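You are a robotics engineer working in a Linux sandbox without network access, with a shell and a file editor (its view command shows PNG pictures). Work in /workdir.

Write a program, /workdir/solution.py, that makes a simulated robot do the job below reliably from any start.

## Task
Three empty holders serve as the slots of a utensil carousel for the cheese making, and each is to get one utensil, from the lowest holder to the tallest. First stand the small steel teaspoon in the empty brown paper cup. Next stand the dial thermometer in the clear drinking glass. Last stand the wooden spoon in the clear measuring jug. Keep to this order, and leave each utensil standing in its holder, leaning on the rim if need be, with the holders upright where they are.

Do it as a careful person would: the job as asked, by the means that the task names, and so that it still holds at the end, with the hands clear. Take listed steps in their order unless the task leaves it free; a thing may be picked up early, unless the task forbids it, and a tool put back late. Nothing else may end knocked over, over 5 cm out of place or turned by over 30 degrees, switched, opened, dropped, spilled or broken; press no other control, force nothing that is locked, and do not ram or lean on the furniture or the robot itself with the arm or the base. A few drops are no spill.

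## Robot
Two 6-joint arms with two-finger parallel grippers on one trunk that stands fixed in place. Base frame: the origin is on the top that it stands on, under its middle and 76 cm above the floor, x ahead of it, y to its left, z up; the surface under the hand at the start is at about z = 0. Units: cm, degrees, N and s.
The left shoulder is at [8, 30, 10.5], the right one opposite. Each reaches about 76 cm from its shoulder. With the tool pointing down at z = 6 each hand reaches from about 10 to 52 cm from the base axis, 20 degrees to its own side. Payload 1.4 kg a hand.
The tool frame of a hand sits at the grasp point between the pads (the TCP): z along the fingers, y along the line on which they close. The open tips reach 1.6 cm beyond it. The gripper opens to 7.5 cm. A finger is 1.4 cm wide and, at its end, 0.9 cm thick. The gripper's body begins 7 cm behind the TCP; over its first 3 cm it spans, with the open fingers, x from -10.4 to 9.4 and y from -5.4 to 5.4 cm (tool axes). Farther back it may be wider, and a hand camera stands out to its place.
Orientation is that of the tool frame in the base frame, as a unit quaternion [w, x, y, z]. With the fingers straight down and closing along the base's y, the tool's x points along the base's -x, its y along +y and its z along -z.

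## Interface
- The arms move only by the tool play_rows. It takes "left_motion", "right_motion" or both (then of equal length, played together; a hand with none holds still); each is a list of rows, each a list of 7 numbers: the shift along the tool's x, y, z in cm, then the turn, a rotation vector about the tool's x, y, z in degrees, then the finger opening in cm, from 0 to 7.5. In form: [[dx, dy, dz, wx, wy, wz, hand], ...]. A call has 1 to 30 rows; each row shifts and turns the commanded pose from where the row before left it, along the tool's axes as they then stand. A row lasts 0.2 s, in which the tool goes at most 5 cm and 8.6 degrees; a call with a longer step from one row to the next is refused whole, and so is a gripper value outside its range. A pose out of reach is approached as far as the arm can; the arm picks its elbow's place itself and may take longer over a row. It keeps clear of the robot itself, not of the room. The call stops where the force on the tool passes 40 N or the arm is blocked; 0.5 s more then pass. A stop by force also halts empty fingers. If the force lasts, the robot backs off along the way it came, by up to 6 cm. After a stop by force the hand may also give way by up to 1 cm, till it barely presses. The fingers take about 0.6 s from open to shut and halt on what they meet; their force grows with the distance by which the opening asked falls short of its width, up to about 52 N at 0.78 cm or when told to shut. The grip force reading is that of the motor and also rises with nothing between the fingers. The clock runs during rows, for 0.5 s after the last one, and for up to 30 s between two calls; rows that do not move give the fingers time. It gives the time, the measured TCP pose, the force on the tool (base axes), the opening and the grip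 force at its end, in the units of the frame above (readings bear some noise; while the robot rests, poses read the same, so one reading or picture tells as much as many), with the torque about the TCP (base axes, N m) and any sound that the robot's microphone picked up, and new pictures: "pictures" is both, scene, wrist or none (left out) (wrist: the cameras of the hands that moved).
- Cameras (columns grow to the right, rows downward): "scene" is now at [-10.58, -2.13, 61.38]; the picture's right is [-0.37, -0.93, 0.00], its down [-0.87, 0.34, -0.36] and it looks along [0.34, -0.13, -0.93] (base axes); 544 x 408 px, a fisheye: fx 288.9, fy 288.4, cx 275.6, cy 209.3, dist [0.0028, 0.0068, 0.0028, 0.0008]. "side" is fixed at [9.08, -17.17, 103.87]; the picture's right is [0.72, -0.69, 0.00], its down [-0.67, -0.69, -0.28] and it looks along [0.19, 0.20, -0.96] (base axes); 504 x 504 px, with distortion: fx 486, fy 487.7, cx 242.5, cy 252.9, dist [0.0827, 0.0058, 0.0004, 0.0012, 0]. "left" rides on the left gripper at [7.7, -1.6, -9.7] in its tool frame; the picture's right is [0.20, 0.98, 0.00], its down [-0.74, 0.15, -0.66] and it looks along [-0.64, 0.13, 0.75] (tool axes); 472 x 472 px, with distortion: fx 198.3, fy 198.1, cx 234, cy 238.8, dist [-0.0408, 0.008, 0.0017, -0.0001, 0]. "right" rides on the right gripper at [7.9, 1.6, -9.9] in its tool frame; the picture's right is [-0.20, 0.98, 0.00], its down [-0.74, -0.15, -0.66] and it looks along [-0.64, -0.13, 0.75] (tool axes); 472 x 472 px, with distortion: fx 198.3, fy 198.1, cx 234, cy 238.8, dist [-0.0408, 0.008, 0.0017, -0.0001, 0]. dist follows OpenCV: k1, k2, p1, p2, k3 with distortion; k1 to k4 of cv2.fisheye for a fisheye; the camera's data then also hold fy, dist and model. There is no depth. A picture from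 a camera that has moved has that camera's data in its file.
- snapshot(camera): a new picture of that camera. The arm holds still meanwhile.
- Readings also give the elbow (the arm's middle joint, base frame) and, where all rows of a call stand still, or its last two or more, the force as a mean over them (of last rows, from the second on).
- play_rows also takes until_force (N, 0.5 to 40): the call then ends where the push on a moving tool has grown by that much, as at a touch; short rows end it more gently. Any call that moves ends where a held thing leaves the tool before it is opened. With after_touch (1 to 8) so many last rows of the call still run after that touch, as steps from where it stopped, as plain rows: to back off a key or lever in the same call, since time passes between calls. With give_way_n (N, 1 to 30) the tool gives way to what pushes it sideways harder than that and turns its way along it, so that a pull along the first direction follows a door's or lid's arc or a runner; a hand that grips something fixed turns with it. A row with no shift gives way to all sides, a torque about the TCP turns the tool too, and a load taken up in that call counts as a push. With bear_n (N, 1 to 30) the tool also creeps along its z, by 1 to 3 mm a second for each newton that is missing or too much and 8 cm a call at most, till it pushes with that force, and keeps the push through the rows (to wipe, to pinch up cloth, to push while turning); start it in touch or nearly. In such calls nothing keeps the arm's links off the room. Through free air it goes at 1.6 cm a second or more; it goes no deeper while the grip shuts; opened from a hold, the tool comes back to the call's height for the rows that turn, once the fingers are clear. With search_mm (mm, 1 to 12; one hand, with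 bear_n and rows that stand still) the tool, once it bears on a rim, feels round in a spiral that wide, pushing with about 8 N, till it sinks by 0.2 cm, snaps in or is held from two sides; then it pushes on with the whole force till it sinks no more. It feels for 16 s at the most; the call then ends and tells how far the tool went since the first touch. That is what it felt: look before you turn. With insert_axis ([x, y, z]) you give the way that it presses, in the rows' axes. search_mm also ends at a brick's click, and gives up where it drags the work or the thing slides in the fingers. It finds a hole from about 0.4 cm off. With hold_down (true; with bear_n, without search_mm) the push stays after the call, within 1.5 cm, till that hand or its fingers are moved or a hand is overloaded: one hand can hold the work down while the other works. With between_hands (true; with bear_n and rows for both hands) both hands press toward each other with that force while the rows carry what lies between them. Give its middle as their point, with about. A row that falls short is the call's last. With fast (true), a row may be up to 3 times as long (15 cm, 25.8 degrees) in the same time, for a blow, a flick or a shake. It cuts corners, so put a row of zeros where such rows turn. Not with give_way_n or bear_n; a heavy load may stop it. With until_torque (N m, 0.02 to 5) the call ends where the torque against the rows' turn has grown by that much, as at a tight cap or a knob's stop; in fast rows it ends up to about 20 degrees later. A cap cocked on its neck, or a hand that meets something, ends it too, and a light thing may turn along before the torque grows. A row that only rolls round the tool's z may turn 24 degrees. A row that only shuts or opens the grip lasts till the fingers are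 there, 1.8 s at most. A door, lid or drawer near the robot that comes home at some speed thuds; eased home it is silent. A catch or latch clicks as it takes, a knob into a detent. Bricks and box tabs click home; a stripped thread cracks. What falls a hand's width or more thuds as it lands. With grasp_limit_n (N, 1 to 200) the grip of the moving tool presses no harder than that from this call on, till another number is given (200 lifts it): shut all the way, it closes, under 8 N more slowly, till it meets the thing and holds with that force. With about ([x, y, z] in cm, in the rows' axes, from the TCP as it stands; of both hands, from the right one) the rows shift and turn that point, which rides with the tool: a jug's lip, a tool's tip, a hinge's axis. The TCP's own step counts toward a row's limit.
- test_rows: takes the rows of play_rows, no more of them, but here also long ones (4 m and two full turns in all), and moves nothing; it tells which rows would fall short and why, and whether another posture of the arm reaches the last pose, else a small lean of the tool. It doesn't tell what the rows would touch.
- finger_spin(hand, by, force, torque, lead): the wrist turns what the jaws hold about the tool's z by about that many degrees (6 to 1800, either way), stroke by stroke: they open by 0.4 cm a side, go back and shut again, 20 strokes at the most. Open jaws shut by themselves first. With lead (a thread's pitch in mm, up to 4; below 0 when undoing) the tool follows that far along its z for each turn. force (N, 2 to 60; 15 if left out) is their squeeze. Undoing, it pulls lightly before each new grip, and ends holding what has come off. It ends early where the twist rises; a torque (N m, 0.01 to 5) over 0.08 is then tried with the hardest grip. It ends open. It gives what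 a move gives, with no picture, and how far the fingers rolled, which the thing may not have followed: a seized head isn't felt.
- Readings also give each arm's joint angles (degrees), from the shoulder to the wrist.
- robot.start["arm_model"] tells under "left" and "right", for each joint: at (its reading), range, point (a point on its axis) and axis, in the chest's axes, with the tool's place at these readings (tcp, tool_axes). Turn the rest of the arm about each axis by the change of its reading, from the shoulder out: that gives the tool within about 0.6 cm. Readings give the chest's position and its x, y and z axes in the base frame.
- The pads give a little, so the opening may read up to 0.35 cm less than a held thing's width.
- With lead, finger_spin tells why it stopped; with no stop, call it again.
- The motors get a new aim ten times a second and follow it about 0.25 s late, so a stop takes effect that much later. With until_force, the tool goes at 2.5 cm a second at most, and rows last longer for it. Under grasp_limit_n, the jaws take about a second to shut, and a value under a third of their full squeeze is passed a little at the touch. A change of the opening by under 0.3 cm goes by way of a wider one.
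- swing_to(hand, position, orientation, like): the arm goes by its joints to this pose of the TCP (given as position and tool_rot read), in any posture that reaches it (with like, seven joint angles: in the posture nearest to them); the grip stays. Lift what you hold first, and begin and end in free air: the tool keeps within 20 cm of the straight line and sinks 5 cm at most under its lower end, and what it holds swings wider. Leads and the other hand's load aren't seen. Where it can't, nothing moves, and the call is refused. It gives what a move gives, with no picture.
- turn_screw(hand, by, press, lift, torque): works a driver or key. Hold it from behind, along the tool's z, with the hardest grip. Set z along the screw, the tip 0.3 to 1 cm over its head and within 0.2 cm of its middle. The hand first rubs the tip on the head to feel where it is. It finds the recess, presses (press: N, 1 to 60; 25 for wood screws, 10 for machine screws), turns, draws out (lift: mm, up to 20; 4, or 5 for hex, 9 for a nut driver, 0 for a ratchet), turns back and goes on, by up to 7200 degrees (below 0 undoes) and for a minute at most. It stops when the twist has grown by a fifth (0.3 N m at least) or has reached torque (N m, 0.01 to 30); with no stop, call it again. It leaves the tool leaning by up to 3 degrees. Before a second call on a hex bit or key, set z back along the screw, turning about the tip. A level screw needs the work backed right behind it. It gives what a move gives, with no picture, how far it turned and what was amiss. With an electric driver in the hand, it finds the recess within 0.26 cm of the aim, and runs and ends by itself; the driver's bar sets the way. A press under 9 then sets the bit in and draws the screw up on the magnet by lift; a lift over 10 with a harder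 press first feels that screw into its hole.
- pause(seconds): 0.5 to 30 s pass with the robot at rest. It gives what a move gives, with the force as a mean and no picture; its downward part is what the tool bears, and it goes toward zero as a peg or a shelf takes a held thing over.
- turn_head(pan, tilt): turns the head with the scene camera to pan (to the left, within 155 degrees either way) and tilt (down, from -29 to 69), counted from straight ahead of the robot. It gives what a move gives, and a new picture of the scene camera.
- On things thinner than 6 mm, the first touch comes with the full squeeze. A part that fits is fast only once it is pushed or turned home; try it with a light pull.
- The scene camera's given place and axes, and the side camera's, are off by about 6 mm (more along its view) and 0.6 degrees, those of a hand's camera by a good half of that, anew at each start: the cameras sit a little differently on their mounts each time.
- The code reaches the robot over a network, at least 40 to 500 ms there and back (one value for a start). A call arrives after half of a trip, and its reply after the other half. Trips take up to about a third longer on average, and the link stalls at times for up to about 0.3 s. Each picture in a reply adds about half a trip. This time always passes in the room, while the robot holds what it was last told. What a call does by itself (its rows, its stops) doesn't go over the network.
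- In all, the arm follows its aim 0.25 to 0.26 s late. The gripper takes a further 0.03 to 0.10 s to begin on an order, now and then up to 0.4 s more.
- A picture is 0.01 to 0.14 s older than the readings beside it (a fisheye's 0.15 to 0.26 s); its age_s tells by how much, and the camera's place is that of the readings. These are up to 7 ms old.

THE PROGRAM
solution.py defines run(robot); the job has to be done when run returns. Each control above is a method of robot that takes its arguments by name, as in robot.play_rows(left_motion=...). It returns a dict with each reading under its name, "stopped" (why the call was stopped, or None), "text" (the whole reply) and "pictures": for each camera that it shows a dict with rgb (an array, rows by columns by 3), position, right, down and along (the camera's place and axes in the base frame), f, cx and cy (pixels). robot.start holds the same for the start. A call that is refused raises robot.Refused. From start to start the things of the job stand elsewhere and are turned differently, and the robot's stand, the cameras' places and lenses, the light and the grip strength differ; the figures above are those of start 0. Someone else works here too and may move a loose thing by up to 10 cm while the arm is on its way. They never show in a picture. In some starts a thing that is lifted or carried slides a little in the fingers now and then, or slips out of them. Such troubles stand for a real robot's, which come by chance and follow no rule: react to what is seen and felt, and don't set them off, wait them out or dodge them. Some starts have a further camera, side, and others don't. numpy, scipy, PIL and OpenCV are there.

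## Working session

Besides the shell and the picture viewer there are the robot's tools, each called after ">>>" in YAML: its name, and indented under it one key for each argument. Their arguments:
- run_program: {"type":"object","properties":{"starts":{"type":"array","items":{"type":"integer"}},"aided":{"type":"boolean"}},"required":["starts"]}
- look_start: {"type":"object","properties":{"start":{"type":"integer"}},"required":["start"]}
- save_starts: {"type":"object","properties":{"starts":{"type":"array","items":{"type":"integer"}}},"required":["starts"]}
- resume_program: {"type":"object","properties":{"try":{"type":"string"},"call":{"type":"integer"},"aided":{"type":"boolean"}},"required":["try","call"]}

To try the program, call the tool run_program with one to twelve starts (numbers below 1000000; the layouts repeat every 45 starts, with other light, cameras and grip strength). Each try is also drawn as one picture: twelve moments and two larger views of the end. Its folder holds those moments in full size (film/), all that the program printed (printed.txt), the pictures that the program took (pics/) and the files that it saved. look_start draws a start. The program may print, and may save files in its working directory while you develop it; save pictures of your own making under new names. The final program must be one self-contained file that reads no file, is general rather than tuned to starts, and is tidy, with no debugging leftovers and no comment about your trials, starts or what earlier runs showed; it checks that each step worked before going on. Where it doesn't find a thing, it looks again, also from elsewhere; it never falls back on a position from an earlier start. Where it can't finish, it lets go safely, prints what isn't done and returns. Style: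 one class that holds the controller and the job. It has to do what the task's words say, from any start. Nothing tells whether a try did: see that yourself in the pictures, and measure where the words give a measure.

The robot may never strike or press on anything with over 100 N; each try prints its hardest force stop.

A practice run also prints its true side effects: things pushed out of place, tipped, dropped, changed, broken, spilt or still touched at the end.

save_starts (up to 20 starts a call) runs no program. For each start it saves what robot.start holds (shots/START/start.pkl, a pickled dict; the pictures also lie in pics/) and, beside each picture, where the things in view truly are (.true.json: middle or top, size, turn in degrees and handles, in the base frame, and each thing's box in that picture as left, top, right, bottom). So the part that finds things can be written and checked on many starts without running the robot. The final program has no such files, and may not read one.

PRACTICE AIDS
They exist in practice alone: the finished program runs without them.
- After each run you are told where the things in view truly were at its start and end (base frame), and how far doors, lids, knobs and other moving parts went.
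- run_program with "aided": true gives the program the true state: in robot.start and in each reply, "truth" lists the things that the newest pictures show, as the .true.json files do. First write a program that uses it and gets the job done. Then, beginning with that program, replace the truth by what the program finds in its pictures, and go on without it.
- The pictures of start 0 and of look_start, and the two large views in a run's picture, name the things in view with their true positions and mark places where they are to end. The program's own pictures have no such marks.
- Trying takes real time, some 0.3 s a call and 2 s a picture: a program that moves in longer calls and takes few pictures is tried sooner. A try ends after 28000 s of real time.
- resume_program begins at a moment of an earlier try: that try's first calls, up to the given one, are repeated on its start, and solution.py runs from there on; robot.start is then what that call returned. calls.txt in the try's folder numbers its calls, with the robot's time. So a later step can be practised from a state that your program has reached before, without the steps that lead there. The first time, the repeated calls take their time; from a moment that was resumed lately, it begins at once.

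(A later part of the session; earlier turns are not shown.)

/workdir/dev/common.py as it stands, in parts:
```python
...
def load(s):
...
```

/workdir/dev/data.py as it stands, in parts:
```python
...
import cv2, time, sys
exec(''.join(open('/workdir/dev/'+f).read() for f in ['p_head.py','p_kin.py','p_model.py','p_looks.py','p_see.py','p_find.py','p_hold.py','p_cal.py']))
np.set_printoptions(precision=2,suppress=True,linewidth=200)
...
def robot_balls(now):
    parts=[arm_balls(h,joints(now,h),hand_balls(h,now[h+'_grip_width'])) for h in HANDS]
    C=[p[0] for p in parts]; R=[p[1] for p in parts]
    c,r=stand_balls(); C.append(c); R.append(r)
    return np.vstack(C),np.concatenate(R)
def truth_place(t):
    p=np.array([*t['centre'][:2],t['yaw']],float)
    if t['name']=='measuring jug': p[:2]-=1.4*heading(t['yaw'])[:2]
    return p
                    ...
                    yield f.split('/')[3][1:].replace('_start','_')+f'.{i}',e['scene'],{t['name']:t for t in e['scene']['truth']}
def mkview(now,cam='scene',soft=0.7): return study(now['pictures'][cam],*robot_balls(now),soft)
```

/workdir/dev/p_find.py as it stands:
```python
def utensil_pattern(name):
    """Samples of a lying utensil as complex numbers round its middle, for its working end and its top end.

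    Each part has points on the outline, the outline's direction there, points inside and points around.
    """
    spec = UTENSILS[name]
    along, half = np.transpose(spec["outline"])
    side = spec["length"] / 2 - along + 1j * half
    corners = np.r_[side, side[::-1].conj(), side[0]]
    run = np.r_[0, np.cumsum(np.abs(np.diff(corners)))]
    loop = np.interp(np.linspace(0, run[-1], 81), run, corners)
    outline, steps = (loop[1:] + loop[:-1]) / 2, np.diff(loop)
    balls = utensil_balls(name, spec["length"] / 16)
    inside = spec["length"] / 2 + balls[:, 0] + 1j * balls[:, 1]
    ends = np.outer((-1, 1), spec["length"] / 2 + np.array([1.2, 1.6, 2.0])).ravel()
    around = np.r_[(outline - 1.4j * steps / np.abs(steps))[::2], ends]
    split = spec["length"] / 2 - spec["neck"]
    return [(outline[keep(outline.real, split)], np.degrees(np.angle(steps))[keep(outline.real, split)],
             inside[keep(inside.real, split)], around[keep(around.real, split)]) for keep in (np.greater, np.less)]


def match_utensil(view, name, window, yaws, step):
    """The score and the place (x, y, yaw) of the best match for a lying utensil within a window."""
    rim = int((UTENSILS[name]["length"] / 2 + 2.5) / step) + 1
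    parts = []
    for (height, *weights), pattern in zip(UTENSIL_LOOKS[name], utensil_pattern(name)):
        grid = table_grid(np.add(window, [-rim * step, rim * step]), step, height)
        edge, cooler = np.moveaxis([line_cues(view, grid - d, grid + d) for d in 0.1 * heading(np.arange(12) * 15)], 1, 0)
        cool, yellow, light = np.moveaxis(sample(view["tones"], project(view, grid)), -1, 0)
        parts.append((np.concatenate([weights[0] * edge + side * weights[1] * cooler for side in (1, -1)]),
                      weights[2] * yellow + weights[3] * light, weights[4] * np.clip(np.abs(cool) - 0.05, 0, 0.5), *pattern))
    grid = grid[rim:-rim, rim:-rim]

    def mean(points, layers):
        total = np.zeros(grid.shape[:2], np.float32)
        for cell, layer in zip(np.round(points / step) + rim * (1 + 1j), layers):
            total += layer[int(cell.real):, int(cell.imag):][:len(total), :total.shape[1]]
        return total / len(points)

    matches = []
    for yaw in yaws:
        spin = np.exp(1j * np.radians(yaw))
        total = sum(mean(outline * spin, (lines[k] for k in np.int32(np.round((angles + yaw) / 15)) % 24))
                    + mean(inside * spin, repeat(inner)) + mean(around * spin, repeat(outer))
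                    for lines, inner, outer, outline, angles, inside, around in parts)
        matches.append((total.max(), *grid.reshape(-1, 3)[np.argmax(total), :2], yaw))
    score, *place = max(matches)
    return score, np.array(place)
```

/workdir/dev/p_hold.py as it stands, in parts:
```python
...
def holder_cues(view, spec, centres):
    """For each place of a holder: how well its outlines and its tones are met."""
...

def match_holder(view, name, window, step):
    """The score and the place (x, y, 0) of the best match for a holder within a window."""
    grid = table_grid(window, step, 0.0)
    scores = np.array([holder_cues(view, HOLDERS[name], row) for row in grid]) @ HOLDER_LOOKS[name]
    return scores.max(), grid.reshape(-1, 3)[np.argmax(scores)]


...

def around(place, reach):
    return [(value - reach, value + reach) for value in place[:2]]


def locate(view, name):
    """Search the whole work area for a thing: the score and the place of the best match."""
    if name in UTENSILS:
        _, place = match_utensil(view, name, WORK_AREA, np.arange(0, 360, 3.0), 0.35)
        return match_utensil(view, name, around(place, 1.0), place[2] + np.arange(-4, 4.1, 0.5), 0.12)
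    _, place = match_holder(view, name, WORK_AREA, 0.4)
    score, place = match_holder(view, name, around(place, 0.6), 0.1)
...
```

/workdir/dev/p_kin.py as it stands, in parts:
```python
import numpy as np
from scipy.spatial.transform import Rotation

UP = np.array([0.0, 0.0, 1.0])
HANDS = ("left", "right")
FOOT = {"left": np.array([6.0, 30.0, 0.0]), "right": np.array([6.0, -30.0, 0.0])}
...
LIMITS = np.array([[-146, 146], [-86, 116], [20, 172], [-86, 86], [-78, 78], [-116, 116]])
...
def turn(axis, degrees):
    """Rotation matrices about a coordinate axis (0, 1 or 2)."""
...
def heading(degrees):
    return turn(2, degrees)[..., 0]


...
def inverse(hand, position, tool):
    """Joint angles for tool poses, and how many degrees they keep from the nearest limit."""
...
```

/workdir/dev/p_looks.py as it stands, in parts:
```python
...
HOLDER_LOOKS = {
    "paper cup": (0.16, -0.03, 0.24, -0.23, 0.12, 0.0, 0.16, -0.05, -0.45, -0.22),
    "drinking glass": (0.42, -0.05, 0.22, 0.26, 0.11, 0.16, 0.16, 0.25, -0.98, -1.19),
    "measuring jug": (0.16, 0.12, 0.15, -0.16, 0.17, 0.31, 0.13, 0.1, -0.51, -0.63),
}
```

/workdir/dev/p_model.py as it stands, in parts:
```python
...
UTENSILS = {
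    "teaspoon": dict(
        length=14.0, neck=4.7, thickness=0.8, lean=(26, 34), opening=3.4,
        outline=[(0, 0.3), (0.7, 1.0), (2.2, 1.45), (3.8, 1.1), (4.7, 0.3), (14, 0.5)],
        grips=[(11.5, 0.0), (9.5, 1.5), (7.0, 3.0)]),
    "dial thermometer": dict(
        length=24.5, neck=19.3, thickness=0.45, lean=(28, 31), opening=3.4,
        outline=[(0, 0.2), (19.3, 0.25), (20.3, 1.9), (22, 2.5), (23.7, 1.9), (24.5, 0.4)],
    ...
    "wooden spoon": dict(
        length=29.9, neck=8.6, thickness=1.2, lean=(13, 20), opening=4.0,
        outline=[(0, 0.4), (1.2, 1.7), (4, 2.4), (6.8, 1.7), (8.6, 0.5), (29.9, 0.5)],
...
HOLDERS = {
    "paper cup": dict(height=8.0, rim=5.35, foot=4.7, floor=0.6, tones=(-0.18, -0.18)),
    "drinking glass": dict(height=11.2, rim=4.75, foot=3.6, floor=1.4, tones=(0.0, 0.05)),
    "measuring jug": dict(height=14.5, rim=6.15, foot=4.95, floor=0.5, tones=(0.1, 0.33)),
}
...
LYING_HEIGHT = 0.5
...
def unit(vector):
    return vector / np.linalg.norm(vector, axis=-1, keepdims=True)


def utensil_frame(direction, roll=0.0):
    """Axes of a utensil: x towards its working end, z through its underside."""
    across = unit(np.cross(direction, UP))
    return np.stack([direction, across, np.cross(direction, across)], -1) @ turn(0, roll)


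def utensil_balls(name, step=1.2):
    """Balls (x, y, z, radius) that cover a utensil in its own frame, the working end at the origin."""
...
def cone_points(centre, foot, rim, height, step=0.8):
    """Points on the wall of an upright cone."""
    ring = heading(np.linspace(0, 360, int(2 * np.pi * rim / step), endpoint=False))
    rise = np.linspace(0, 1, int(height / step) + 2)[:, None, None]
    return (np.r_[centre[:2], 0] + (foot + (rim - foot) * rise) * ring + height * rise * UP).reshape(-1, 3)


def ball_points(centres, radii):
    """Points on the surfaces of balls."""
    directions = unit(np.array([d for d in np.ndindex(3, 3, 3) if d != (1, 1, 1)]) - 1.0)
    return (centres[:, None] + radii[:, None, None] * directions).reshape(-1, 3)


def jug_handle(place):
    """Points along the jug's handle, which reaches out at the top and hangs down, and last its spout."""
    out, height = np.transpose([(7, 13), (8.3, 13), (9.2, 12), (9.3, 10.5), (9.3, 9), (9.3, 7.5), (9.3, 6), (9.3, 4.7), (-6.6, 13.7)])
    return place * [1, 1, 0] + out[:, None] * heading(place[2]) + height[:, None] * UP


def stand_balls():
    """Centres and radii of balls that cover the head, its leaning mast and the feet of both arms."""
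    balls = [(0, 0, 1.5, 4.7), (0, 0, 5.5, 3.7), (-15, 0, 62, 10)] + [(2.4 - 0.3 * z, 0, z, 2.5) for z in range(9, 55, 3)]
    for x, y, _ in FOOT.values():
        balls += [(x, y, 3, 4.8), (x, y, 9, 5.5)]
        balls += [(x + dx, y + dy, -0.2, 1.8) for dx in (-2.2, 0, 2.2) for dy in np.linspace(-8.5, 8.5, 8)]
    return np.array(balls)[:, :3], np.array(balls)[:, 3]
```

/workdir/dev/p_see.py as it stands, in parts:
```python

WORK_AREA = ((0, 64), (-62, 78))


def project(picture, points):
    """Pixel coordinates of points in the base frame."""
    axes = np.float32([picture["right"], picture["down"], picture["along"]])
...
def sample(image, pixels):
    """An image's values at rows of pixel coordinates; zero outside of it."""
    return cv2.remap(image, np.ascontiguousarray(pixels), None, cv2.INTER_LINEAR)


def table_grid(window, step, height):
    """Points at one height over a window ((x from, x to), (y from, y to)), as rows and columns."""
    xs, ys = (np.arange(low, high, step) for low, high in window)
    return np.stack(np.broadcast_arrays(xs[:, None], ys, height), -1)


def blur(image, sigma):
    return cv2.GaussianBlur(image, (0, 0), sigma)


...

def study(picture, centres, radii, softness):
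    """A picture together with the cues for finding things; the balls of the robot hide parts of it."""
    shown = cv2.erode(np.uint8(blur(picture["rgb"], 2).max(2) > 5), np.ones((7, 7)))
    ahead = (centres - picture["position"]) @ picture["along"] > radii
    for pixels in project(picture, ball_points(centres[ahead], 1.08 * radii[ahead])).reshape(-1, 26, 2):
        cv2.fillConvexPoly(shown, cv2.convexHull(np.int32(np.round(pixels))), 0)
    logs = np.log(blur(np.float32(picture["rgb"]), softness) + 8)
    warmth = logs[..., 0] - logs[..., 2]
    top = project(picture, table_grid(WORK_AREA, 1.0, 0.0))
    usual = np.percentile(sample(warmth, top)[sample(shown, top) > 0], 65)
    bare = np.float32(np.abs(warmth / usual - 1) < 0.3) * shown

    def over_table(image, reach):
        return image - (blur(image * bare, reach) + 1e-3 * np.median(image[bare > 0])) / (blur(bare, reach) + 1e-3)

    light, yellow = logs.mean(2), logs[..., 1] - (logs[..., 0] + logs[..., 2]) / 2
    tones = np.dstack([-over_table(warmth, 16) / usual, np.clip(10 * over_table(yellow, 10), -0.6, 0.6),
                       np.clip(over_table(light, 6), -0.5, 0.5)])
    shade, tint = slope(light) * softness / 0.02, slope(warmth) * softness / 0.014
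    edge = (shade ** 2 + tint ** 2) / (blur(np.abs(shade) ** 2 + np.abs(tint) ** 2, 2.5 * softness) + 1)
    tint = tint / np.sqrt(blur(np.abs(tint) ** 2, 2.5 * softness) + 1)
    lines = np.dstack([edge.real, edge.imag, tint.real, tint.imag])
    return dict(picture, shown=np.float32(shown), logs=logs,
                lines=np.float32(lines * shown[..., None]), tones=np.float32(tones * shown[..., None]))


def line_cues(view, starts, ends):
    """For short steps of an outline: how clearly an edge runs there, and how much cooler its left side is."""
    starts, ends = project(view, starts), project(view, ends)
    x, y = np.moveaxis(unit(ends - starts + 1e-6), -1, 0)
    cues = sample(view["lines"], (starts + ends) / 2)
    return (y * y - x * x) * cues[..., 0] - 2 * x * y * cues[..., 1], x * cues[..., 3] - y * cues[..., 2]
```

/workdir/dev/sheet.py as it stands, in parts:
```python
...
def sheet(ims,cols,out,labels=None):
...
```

View /workdir/view/a.png

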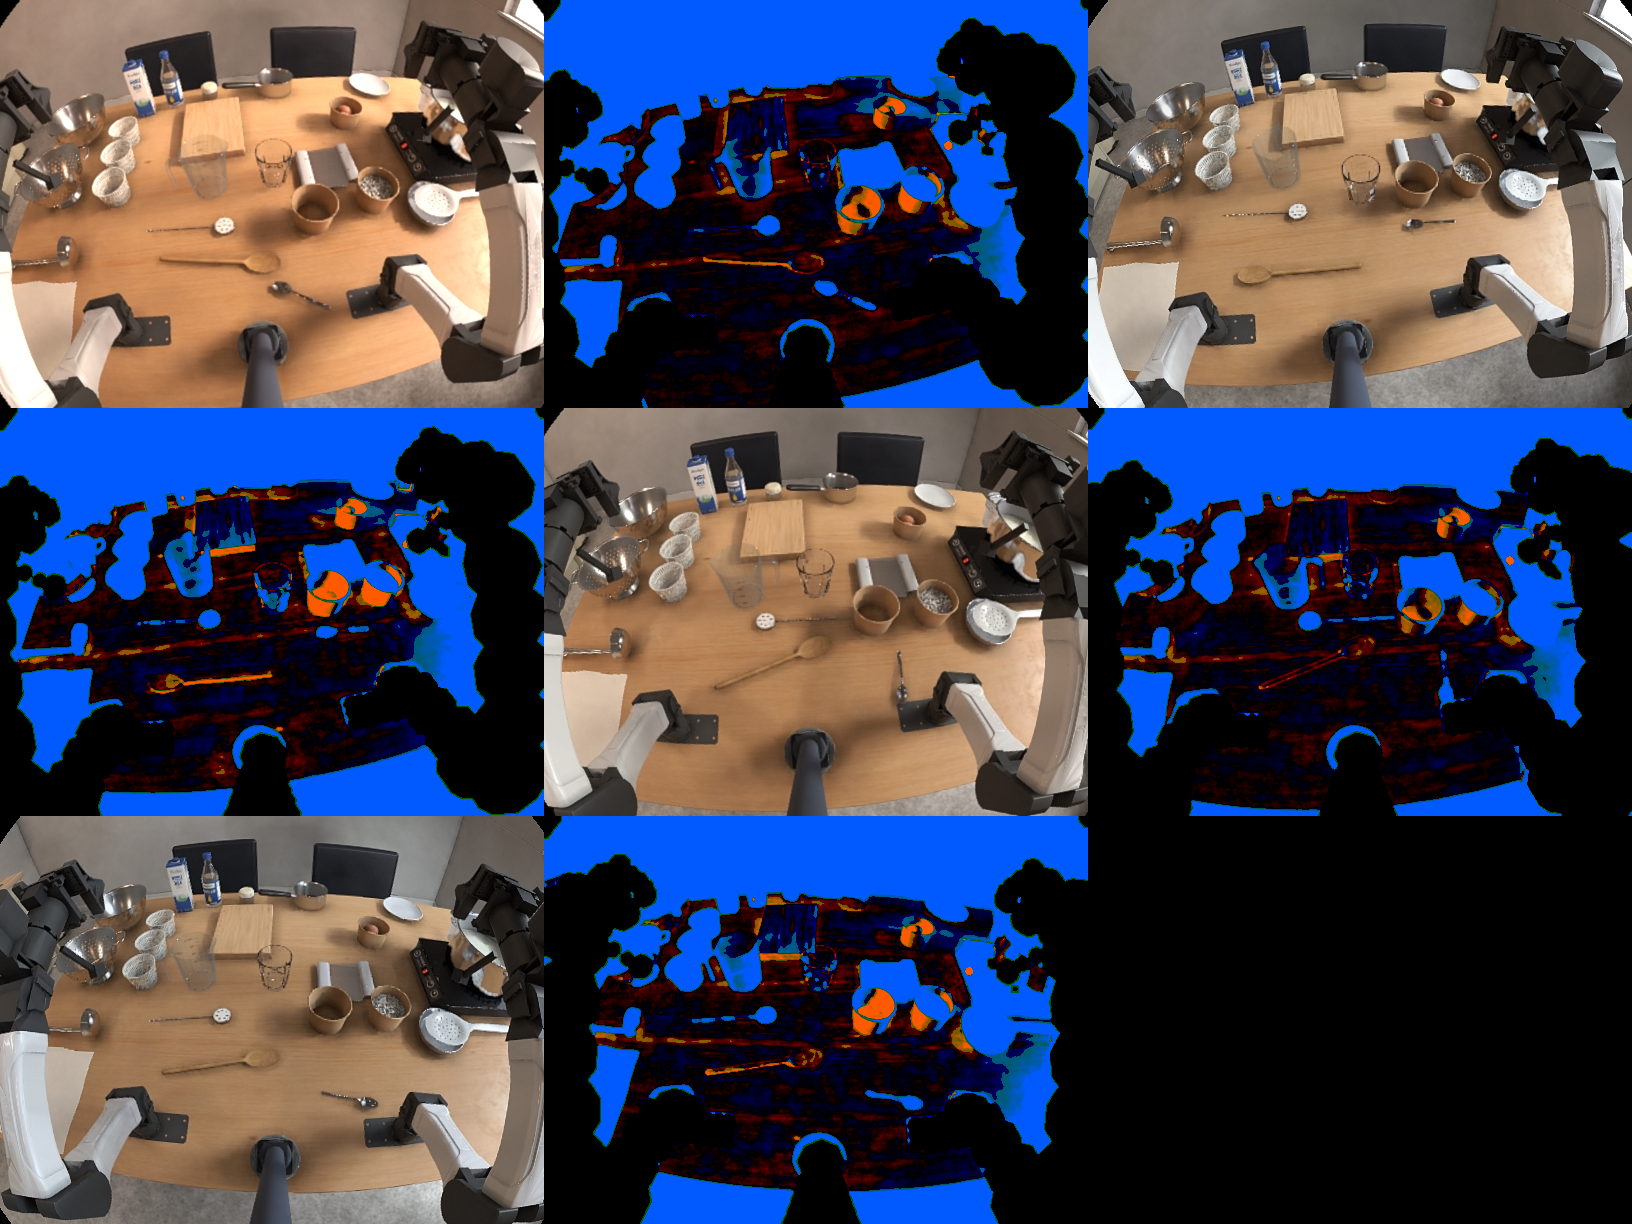

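```bash
cd /workdir/dev; mkdir -p old; cp p_*.py old/; 
cat > p_head.py <<'E'
"""Stand a teaspoon, a dial thermometer and a wooden spoon in their three holders, lowest holder first."""

from itertools import repeat

import cv2
import numpy as np
from scipy.ndimage import distance_transform_edt, map_coordinates, maximum_filter
from scipy.optimize import least_squares
from scipy.spatial import cKDTree
from scipy.spatial.transform import Rotation, Slerp

E
python - <<'E'
import re
s=open('p_kin.py').read()
s=s.replace("import numpy as np\nfrom scipy.spatial.transform import Rotation\n\n","")
s+='''

def raised(hand, position, tool, lift):
    """A tool pose lifted straight up, and tipped outward as far as the wrist's range asks for."""
    position = position + lift * UP
    for _ in range(6):
        q = inverse(hand, position, tool)[0]
        plane = turn(2, q[..., 0])
        tool = plane @ turn(1, 0.6 * np.minimum(LIMITS[3, 1] - 9 - q[..., 3], 0)) @ np.swapaxes(plane, -1, -2) @ tool
    return position, tool
'''
open('p_kin.py','w').write(s)
s=open('p_model.py').read()
s=s.replace('lean=(26, 34), opening=3.4,','lean=(26, 34), opening=3.4, held=(0.08, 1.3),').replace('lean=(28, 31), opening=3.4,','lean=(30, 33), opening=3.4, held=(0.08, 0.6),').replace('lean=(13, 20), opening=4.0,','lean=(13, 20), opening=4.0, held=(0.7, 1.5),')
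s=s.replace(" thickness=0.8,","").replace(" thickness=0.45,","").replace(" thickness=1.2,","")
a=s.index('def jug_handle'); b=s.index('def stand_balls')
s=s[:a]+'''def jug_handle(centre, yaws):
    """For each direction, points along the jug's handle, which reaches out at the top and hangs down."""
    out, height = np.transpose([(7, 13), (8.3, 13), (9.2, 12), (9.4, 10.5), (9.4, 9), (9.3, 7.5), (9.2, 6), (9.2, 4.7)])
    return centre + out[:, None] * heading(yaws)[:, None] + height[:, None] * UP


def lying(name, place):
    """The working end and the axes of a utensil that lies on the table at (x, y, yaw)."""
    direction = heading(place[..., 2])
    return place * [1, 1, 0] + LYING_HEIGHT * UP + UTENSILS[name]["length"] / 2 * direction, utensil_frame(direction)


def leaning(holder, azimuth, foothold):
    """The working end and the axes of a utensil on a holder's rim, from the holder's middle.

    The utensil points down towards the azimuth, and stands so far (as a complex number) from the middle.
    """
    spec = HOLDERS[holder]
    end = np.stack(np.broadcast_arrays(foothold.real, foothold.imag, spec["floor"] + 0.2), -1)
    return end, utensil_frame(unit(end - (spec["height"] * UP - (spec["rim"] - 0.5) * heading(azimuth))))


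'''+s[b:]
open('p_model.py','w').write(s)
E
cat > p_cal.py <<'E'


def remounted(picture, error):
    """A picture whose camera is shifted (cm) and turned (degrees) about its own axes."""
    axes = np.array([picture["right"], picture["down"], picture["along"]], float)
    right, down, along = Rotation.from_rotvec(error[3:], degrees=True).as_matrix().T @ axes
    return dict(picture, position=picture["position"] + error[:3] @ axes, right=right, down=down, along=along)


def mount_error(picture):
    """How the head's camera sits on its mount, told from the inner ends of the plates under the arms."""
    view = study(picture, np.zeros((0, 3)), np.zeros(0))
    shifts = table_grid(around((0, 0), 3.5), 0.08, 0.0).reshape(-1, 1, 3)
    corners = np.array([(3.4, 5.5, 0), (3.4, 9.4, 0), (2.8, 10, 0), (-2.8, 10, 0), (-3.4, 9.4, 0), (-3.4, 5.5, 0)])
    marks = []
    for foot in FOOT.values():
        outline = foot + [-0.1, 0, 0.5] - np.sign(foot[1]) * np.linspace(corners[:-1], corners[1:], 4, axis=1)
        starts, ends = outline[:, :-1].reshape(-1, 3), outline[:, 1:].reshape(-1, 3)
        fit = np.sum(line_cues(view, shifts + starts, shifts + ends), 0).mean(1)
        if fit.max() > 1.2:
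            marks.append((outline[2].mean(0), project(view, outline[2].mean(0) + shifts[np.argmax(fit), 0])))

    def misfit(error):
        misses = [(project(remounted(view, error), mark) - pixel) / 0.3 for mark, pixel in marks]
        return np.concatenate(misses + [error / MOUNT_SPREAD])

    return least_squares(misfit, np.full(6, 0.1), diff_step=0.1).x
E
python - <<'E'
s=open('p_see.py').read()
s=s.replace("WORK_AREA = ((0, 64), (-62, 78))\n","WORK_AREA = ((0, 64), (-62, 78))\nCLUTTER_AREA = ((-10, 80), (-80, 95))\nMOUNT_SPREAD = np.array([0.3, 0.3, 0.5, 0.35, 0.35, 0.35])\nSOFTNESS = 0.7\n")
s=s.replace("def study(picture, centres, radii, softness):","def study(picture, centres, radii):").replace("softness","SOFTNESS")
s=s.replace('''def blur(image''','''def around(place, reach):
    return [(value - reach, value + reach) for value in place[:2]]


def shrunk(picture, factor):
    lens = {key: factor * picture.get(key, picture["f"]) for key in ("f", "fy", "cx", "cy")}
    return dict(picture, rgb=cv2.resize(picture["rgb"], None, fx=factor, fy=factor, interpolation=cv2.INTER_AREA), **lens)


def blur(image''')
s+='''

def in_common(before, after):
    """Two views from one place, each cut down to what both show."""
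    shown = before["shown"] * after["shown"]
    return [dict(view, shown=shown, lines=view["lines"] * shown[..., None], tones=view["tones"] * shown[..., None])
            for view in (before, after)]
'''
open('p_see.py','w').write(s)
s=open('p_find.py').read()
s=s.replace("def match_utensil(view, name, window, yaws, step):","def match_utensil(view, name, window, yaws, step, surround=1.0):").replace("+ mean(around * spin, repeat(outer))","+ surround * mean(beside * spin, repeat(outer))").replace("inside, around in parts","inside, beside in parts").replace("    around = np.r_","    beside = np.r_").replace("around[keep(around.real, split)]","beside[keep(beside.real, split)]")
open('p_find.py','w').write(s)
s=open('p_hold.py').read()
s=s[:s.index('def match_holder')]+'''def holder_scores(view, name, grid):
    return np.array([holder_cues(view, HOLDERS[name], row) for row in grid]) @ HOLDER_LOOKS[name]


def match_holder(view, name, window, step):
    """The score and the place (x, y, 0) of the best match for a holder within a window."""
    grid = table_grid(window, step, 0.0)
    scores = holder_scores(view, name, grid)
    return scores.max(), grid.reshape(-1, 3)[np.argmax(scores)]


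def refine(view, name, place):
    """The score and the place of the best match for a thing close to a place."""
    if name in UTENSILS:
        return match_utensil(view, name, around(place, 1.0), place[2] + np.arange(-4, 4.1, 0.5), 0.12)
    return match_holder(view, name, around(place, 1.0), 0.1)


def locate(view, name):
    """The score and the place of the best match for a thing in the whole work area."""
    if name in UTENSILS:
        return refine(view, name, match_utensil(view, name, WORK_AREA, np.arange(0, 360, 3.0), 0.35)[1])
    return refine(view, name, match_holder(view, name, WORK_AREA, 0.4)[1])


def shift_of(before, after, name, place):
    """How strongly two views suggest that a thing has left its place, or has turned up near it."""
    if name in UTENSILS:
        return refine(before, name, place)[0] - refine(after, name, place)[0]
    grid = table_grid(around(place, 11.25), 0.45, 0.0)
    old, new = holder_scores(before, name, grid), holder_scores(after, name, grid)
    there = np.linalg.norm(grid - place, axis=-1) < 1.5
    return (old - maximum_filter(new, 5))[there].max() + (new - maximum_filter(old, 5)).max()


def possible_handles(view, centre):
    """Points on the jug's handle in all directions that the view leaves open. The handle shows as a pale bar."""
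    yaws = np.arange(0, 360, 5.0)
    handles = jug_handle(centre, yaws)

    def coolness(shift):
        pixels = project(view, handles[:, 2:] + shift)
        return np.where(sample(view["shown"], pixels) > 0.99, sample(view["tones"], pixels)[..., 0], np.nan)

    bare = np.all([np.abs(coolness(out * heading(yaws)[:, None])) < 0.05 for out in (-0.5, 0, 0.5)], 0).any(1)
    aside = 1.3 * unit(np.cross(centre - view["position"], UP))
    bar = np.nan_to_num(np.clip(coolness(0) - np.maximum(coolness(aside), coolness(-aside)), -0.1, 0.15)).mean(1)
    return handles[bar > 0.08 if bar.max() > 0.1 else ~bare].reshape(-1, 3)


def clutter_distances(view, known, extra):
    """Distances, on a grid of 1 cm, from whatever else may stand on the table, and from some extra points.

    A spot may be taken up to the height at which the view first shows bare table, or a known thing, behind it.
    """
    foreign = np.uint8(blur(np.abs(view["tones"][..., 0]), 1.2) > 0.1)
    foreign = cv2.morphologyEx(foreign, cv2.MORPH_CLOSE, np.ones((5, 5)))
    explained = np.zeros_like(foreign)
    for points in known:
        cv2.fillConvexPoly(explained, cv2.convexHull(np.int32(project(view, points))), 1)
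    explained = cv2.dilate(explained, np.ones((7, 7)))
    foreign = cv2.morphologyEx(foreign * (1 - explained), cv2.MORPH_OPEN, np.ones((5, 5)))
    solid = np.logical_and.accumulate([sample(foreign, project(view, table_grid(CLUTTER_AREA, 1.0, z + 0.5))) > 0
                                       for z in range(CLUTTER_HEIGHT)])
    solid = np.pad(np.moveaxis(solid, 0, -1), ((0, 0), (0, 0), (0, 12)))
    solid[tuple(np.int32(np.round(extra - CLUTTER_CORNER)).T)] = True
    return distance_transform_edt(~solid) - 0.5


def rod_evidence(before, after, name, ends, axes):
    """For poses of a utensil: the length (cm) over which a new rod shows there, less that over which none does."""
    shown = cv2.erode(before["shown"] * after["shown"], np.ones((3, 3)))
    change = after["logs"] - before["logs"]
    change -= blur(change * shown[..., None], 8) / (blur(shown, 8)[..., None] + 1e-3)
    change = np.minimum(np.sqrt((change ** 2).mean(2)) / 0.15, 1)
    spec = UTENSILS[name]
    along = np.arange(0.2, spec["length"], 0.4)
    points = ends[:, None] - along[:, None] * axes[:, None, :, 0]
    aside = unit(np.cross(points - after["position"], axes[:, None, :, 0]))
    aside *= np.interp(along, *np.transpose(spec["outline"]))[:, None] + 0.6
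    left, middle, right = (project(after, points + side * aside) for side in (-1, 0, 1))
    ridge = sample(change, middle) - (sample(change, left) + sample(change, right)) / 2 - 0.25
    return 0.4 * (ridge * sample(shown, middle)).sum(1)
'''
open('p_hold.py','w').write(s)
s=open('p_see.py').read()
s=s.replace("CLUTTER_AREA = ((-10, 80), (-80, 95))\n","CLUTTER_AREA, CLUTTER_HEIGHT = ((-10, 80), (-80, 95)), 21\nCLUTTER_CORNER = np.array([CLUTTER_AREA[0][0], CLUTTER_AREA[1][0], 0.5])\n")
open('p_see.py','w').write(s)
s=open('data.py').read()
s=s.replace("def mkview(now,cam='scene',soft=0.7): return study(now['pictures'][cam],*robot_balls(now),soft)","def mkview(now,cam='scene'): return study(now['pictures'][cam],*robot_balls(now))")
open('data.py','w').write(s)
E
cat > k2.py <<'E'
from data import *
from sheet import sheet
ims=[]
for r in ['008_start0','008_start1','008_start4','008_start5','008_start6']:
    L=pickle.load(open(f'/workdir/runs/{r}/log.pkl','rb')); now=L[2]['scene']; v=remounted(mkview(now),mount_error(L[1]['scene']['pictures']['scene'])); T={t['name']:t for t in now['truth']}
    known=[]; W={}
    for n in list(HOLDERS)+list(UTENSILS):
        W[n]=p=refine(v,n,truth_place(T[n])*([1,1,0] if n in HOLDERS else 1))[1]
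        if n in HOLDERS: sp=HOLDERS[n]; known.append(cone_points(p,sp['foot'],sp['rim'],sp['height']))
        else: e,a=lying(n,p); b=utensil_balls(n); known.append(ball_points(e+b[:,:3]@a.T,b[:,3]))
    t0=time.time(); D=clutter_distances(v,known,possible_handles(v,W['measuring jug'])); print(time.time()-t0)
    H=((D<0)*np.arange(1,34)).max(2); im=cv2.applyColorMap(np.uint8(H*12),cv2.COLORMAP_JET)[...,::-1].copy()
    for k in known: im[tuple(np.int32(np.round(k[:,:2]-CLUTTER_CORNER[:2])).T)]=255
    ims+= [v['rgb'][30:330],cv2.resize(im[::-1,::-1],None,fx=3.1,fy=3.1,interpolation=0)]
sheet(ims[:8],2,'/workdir/view/a.png')
E
python k2.py
```

```text
0.06524252891540527
0.06752252578735352
0.08699846267700195
0.12306976318359375
0.13540267944335938
```

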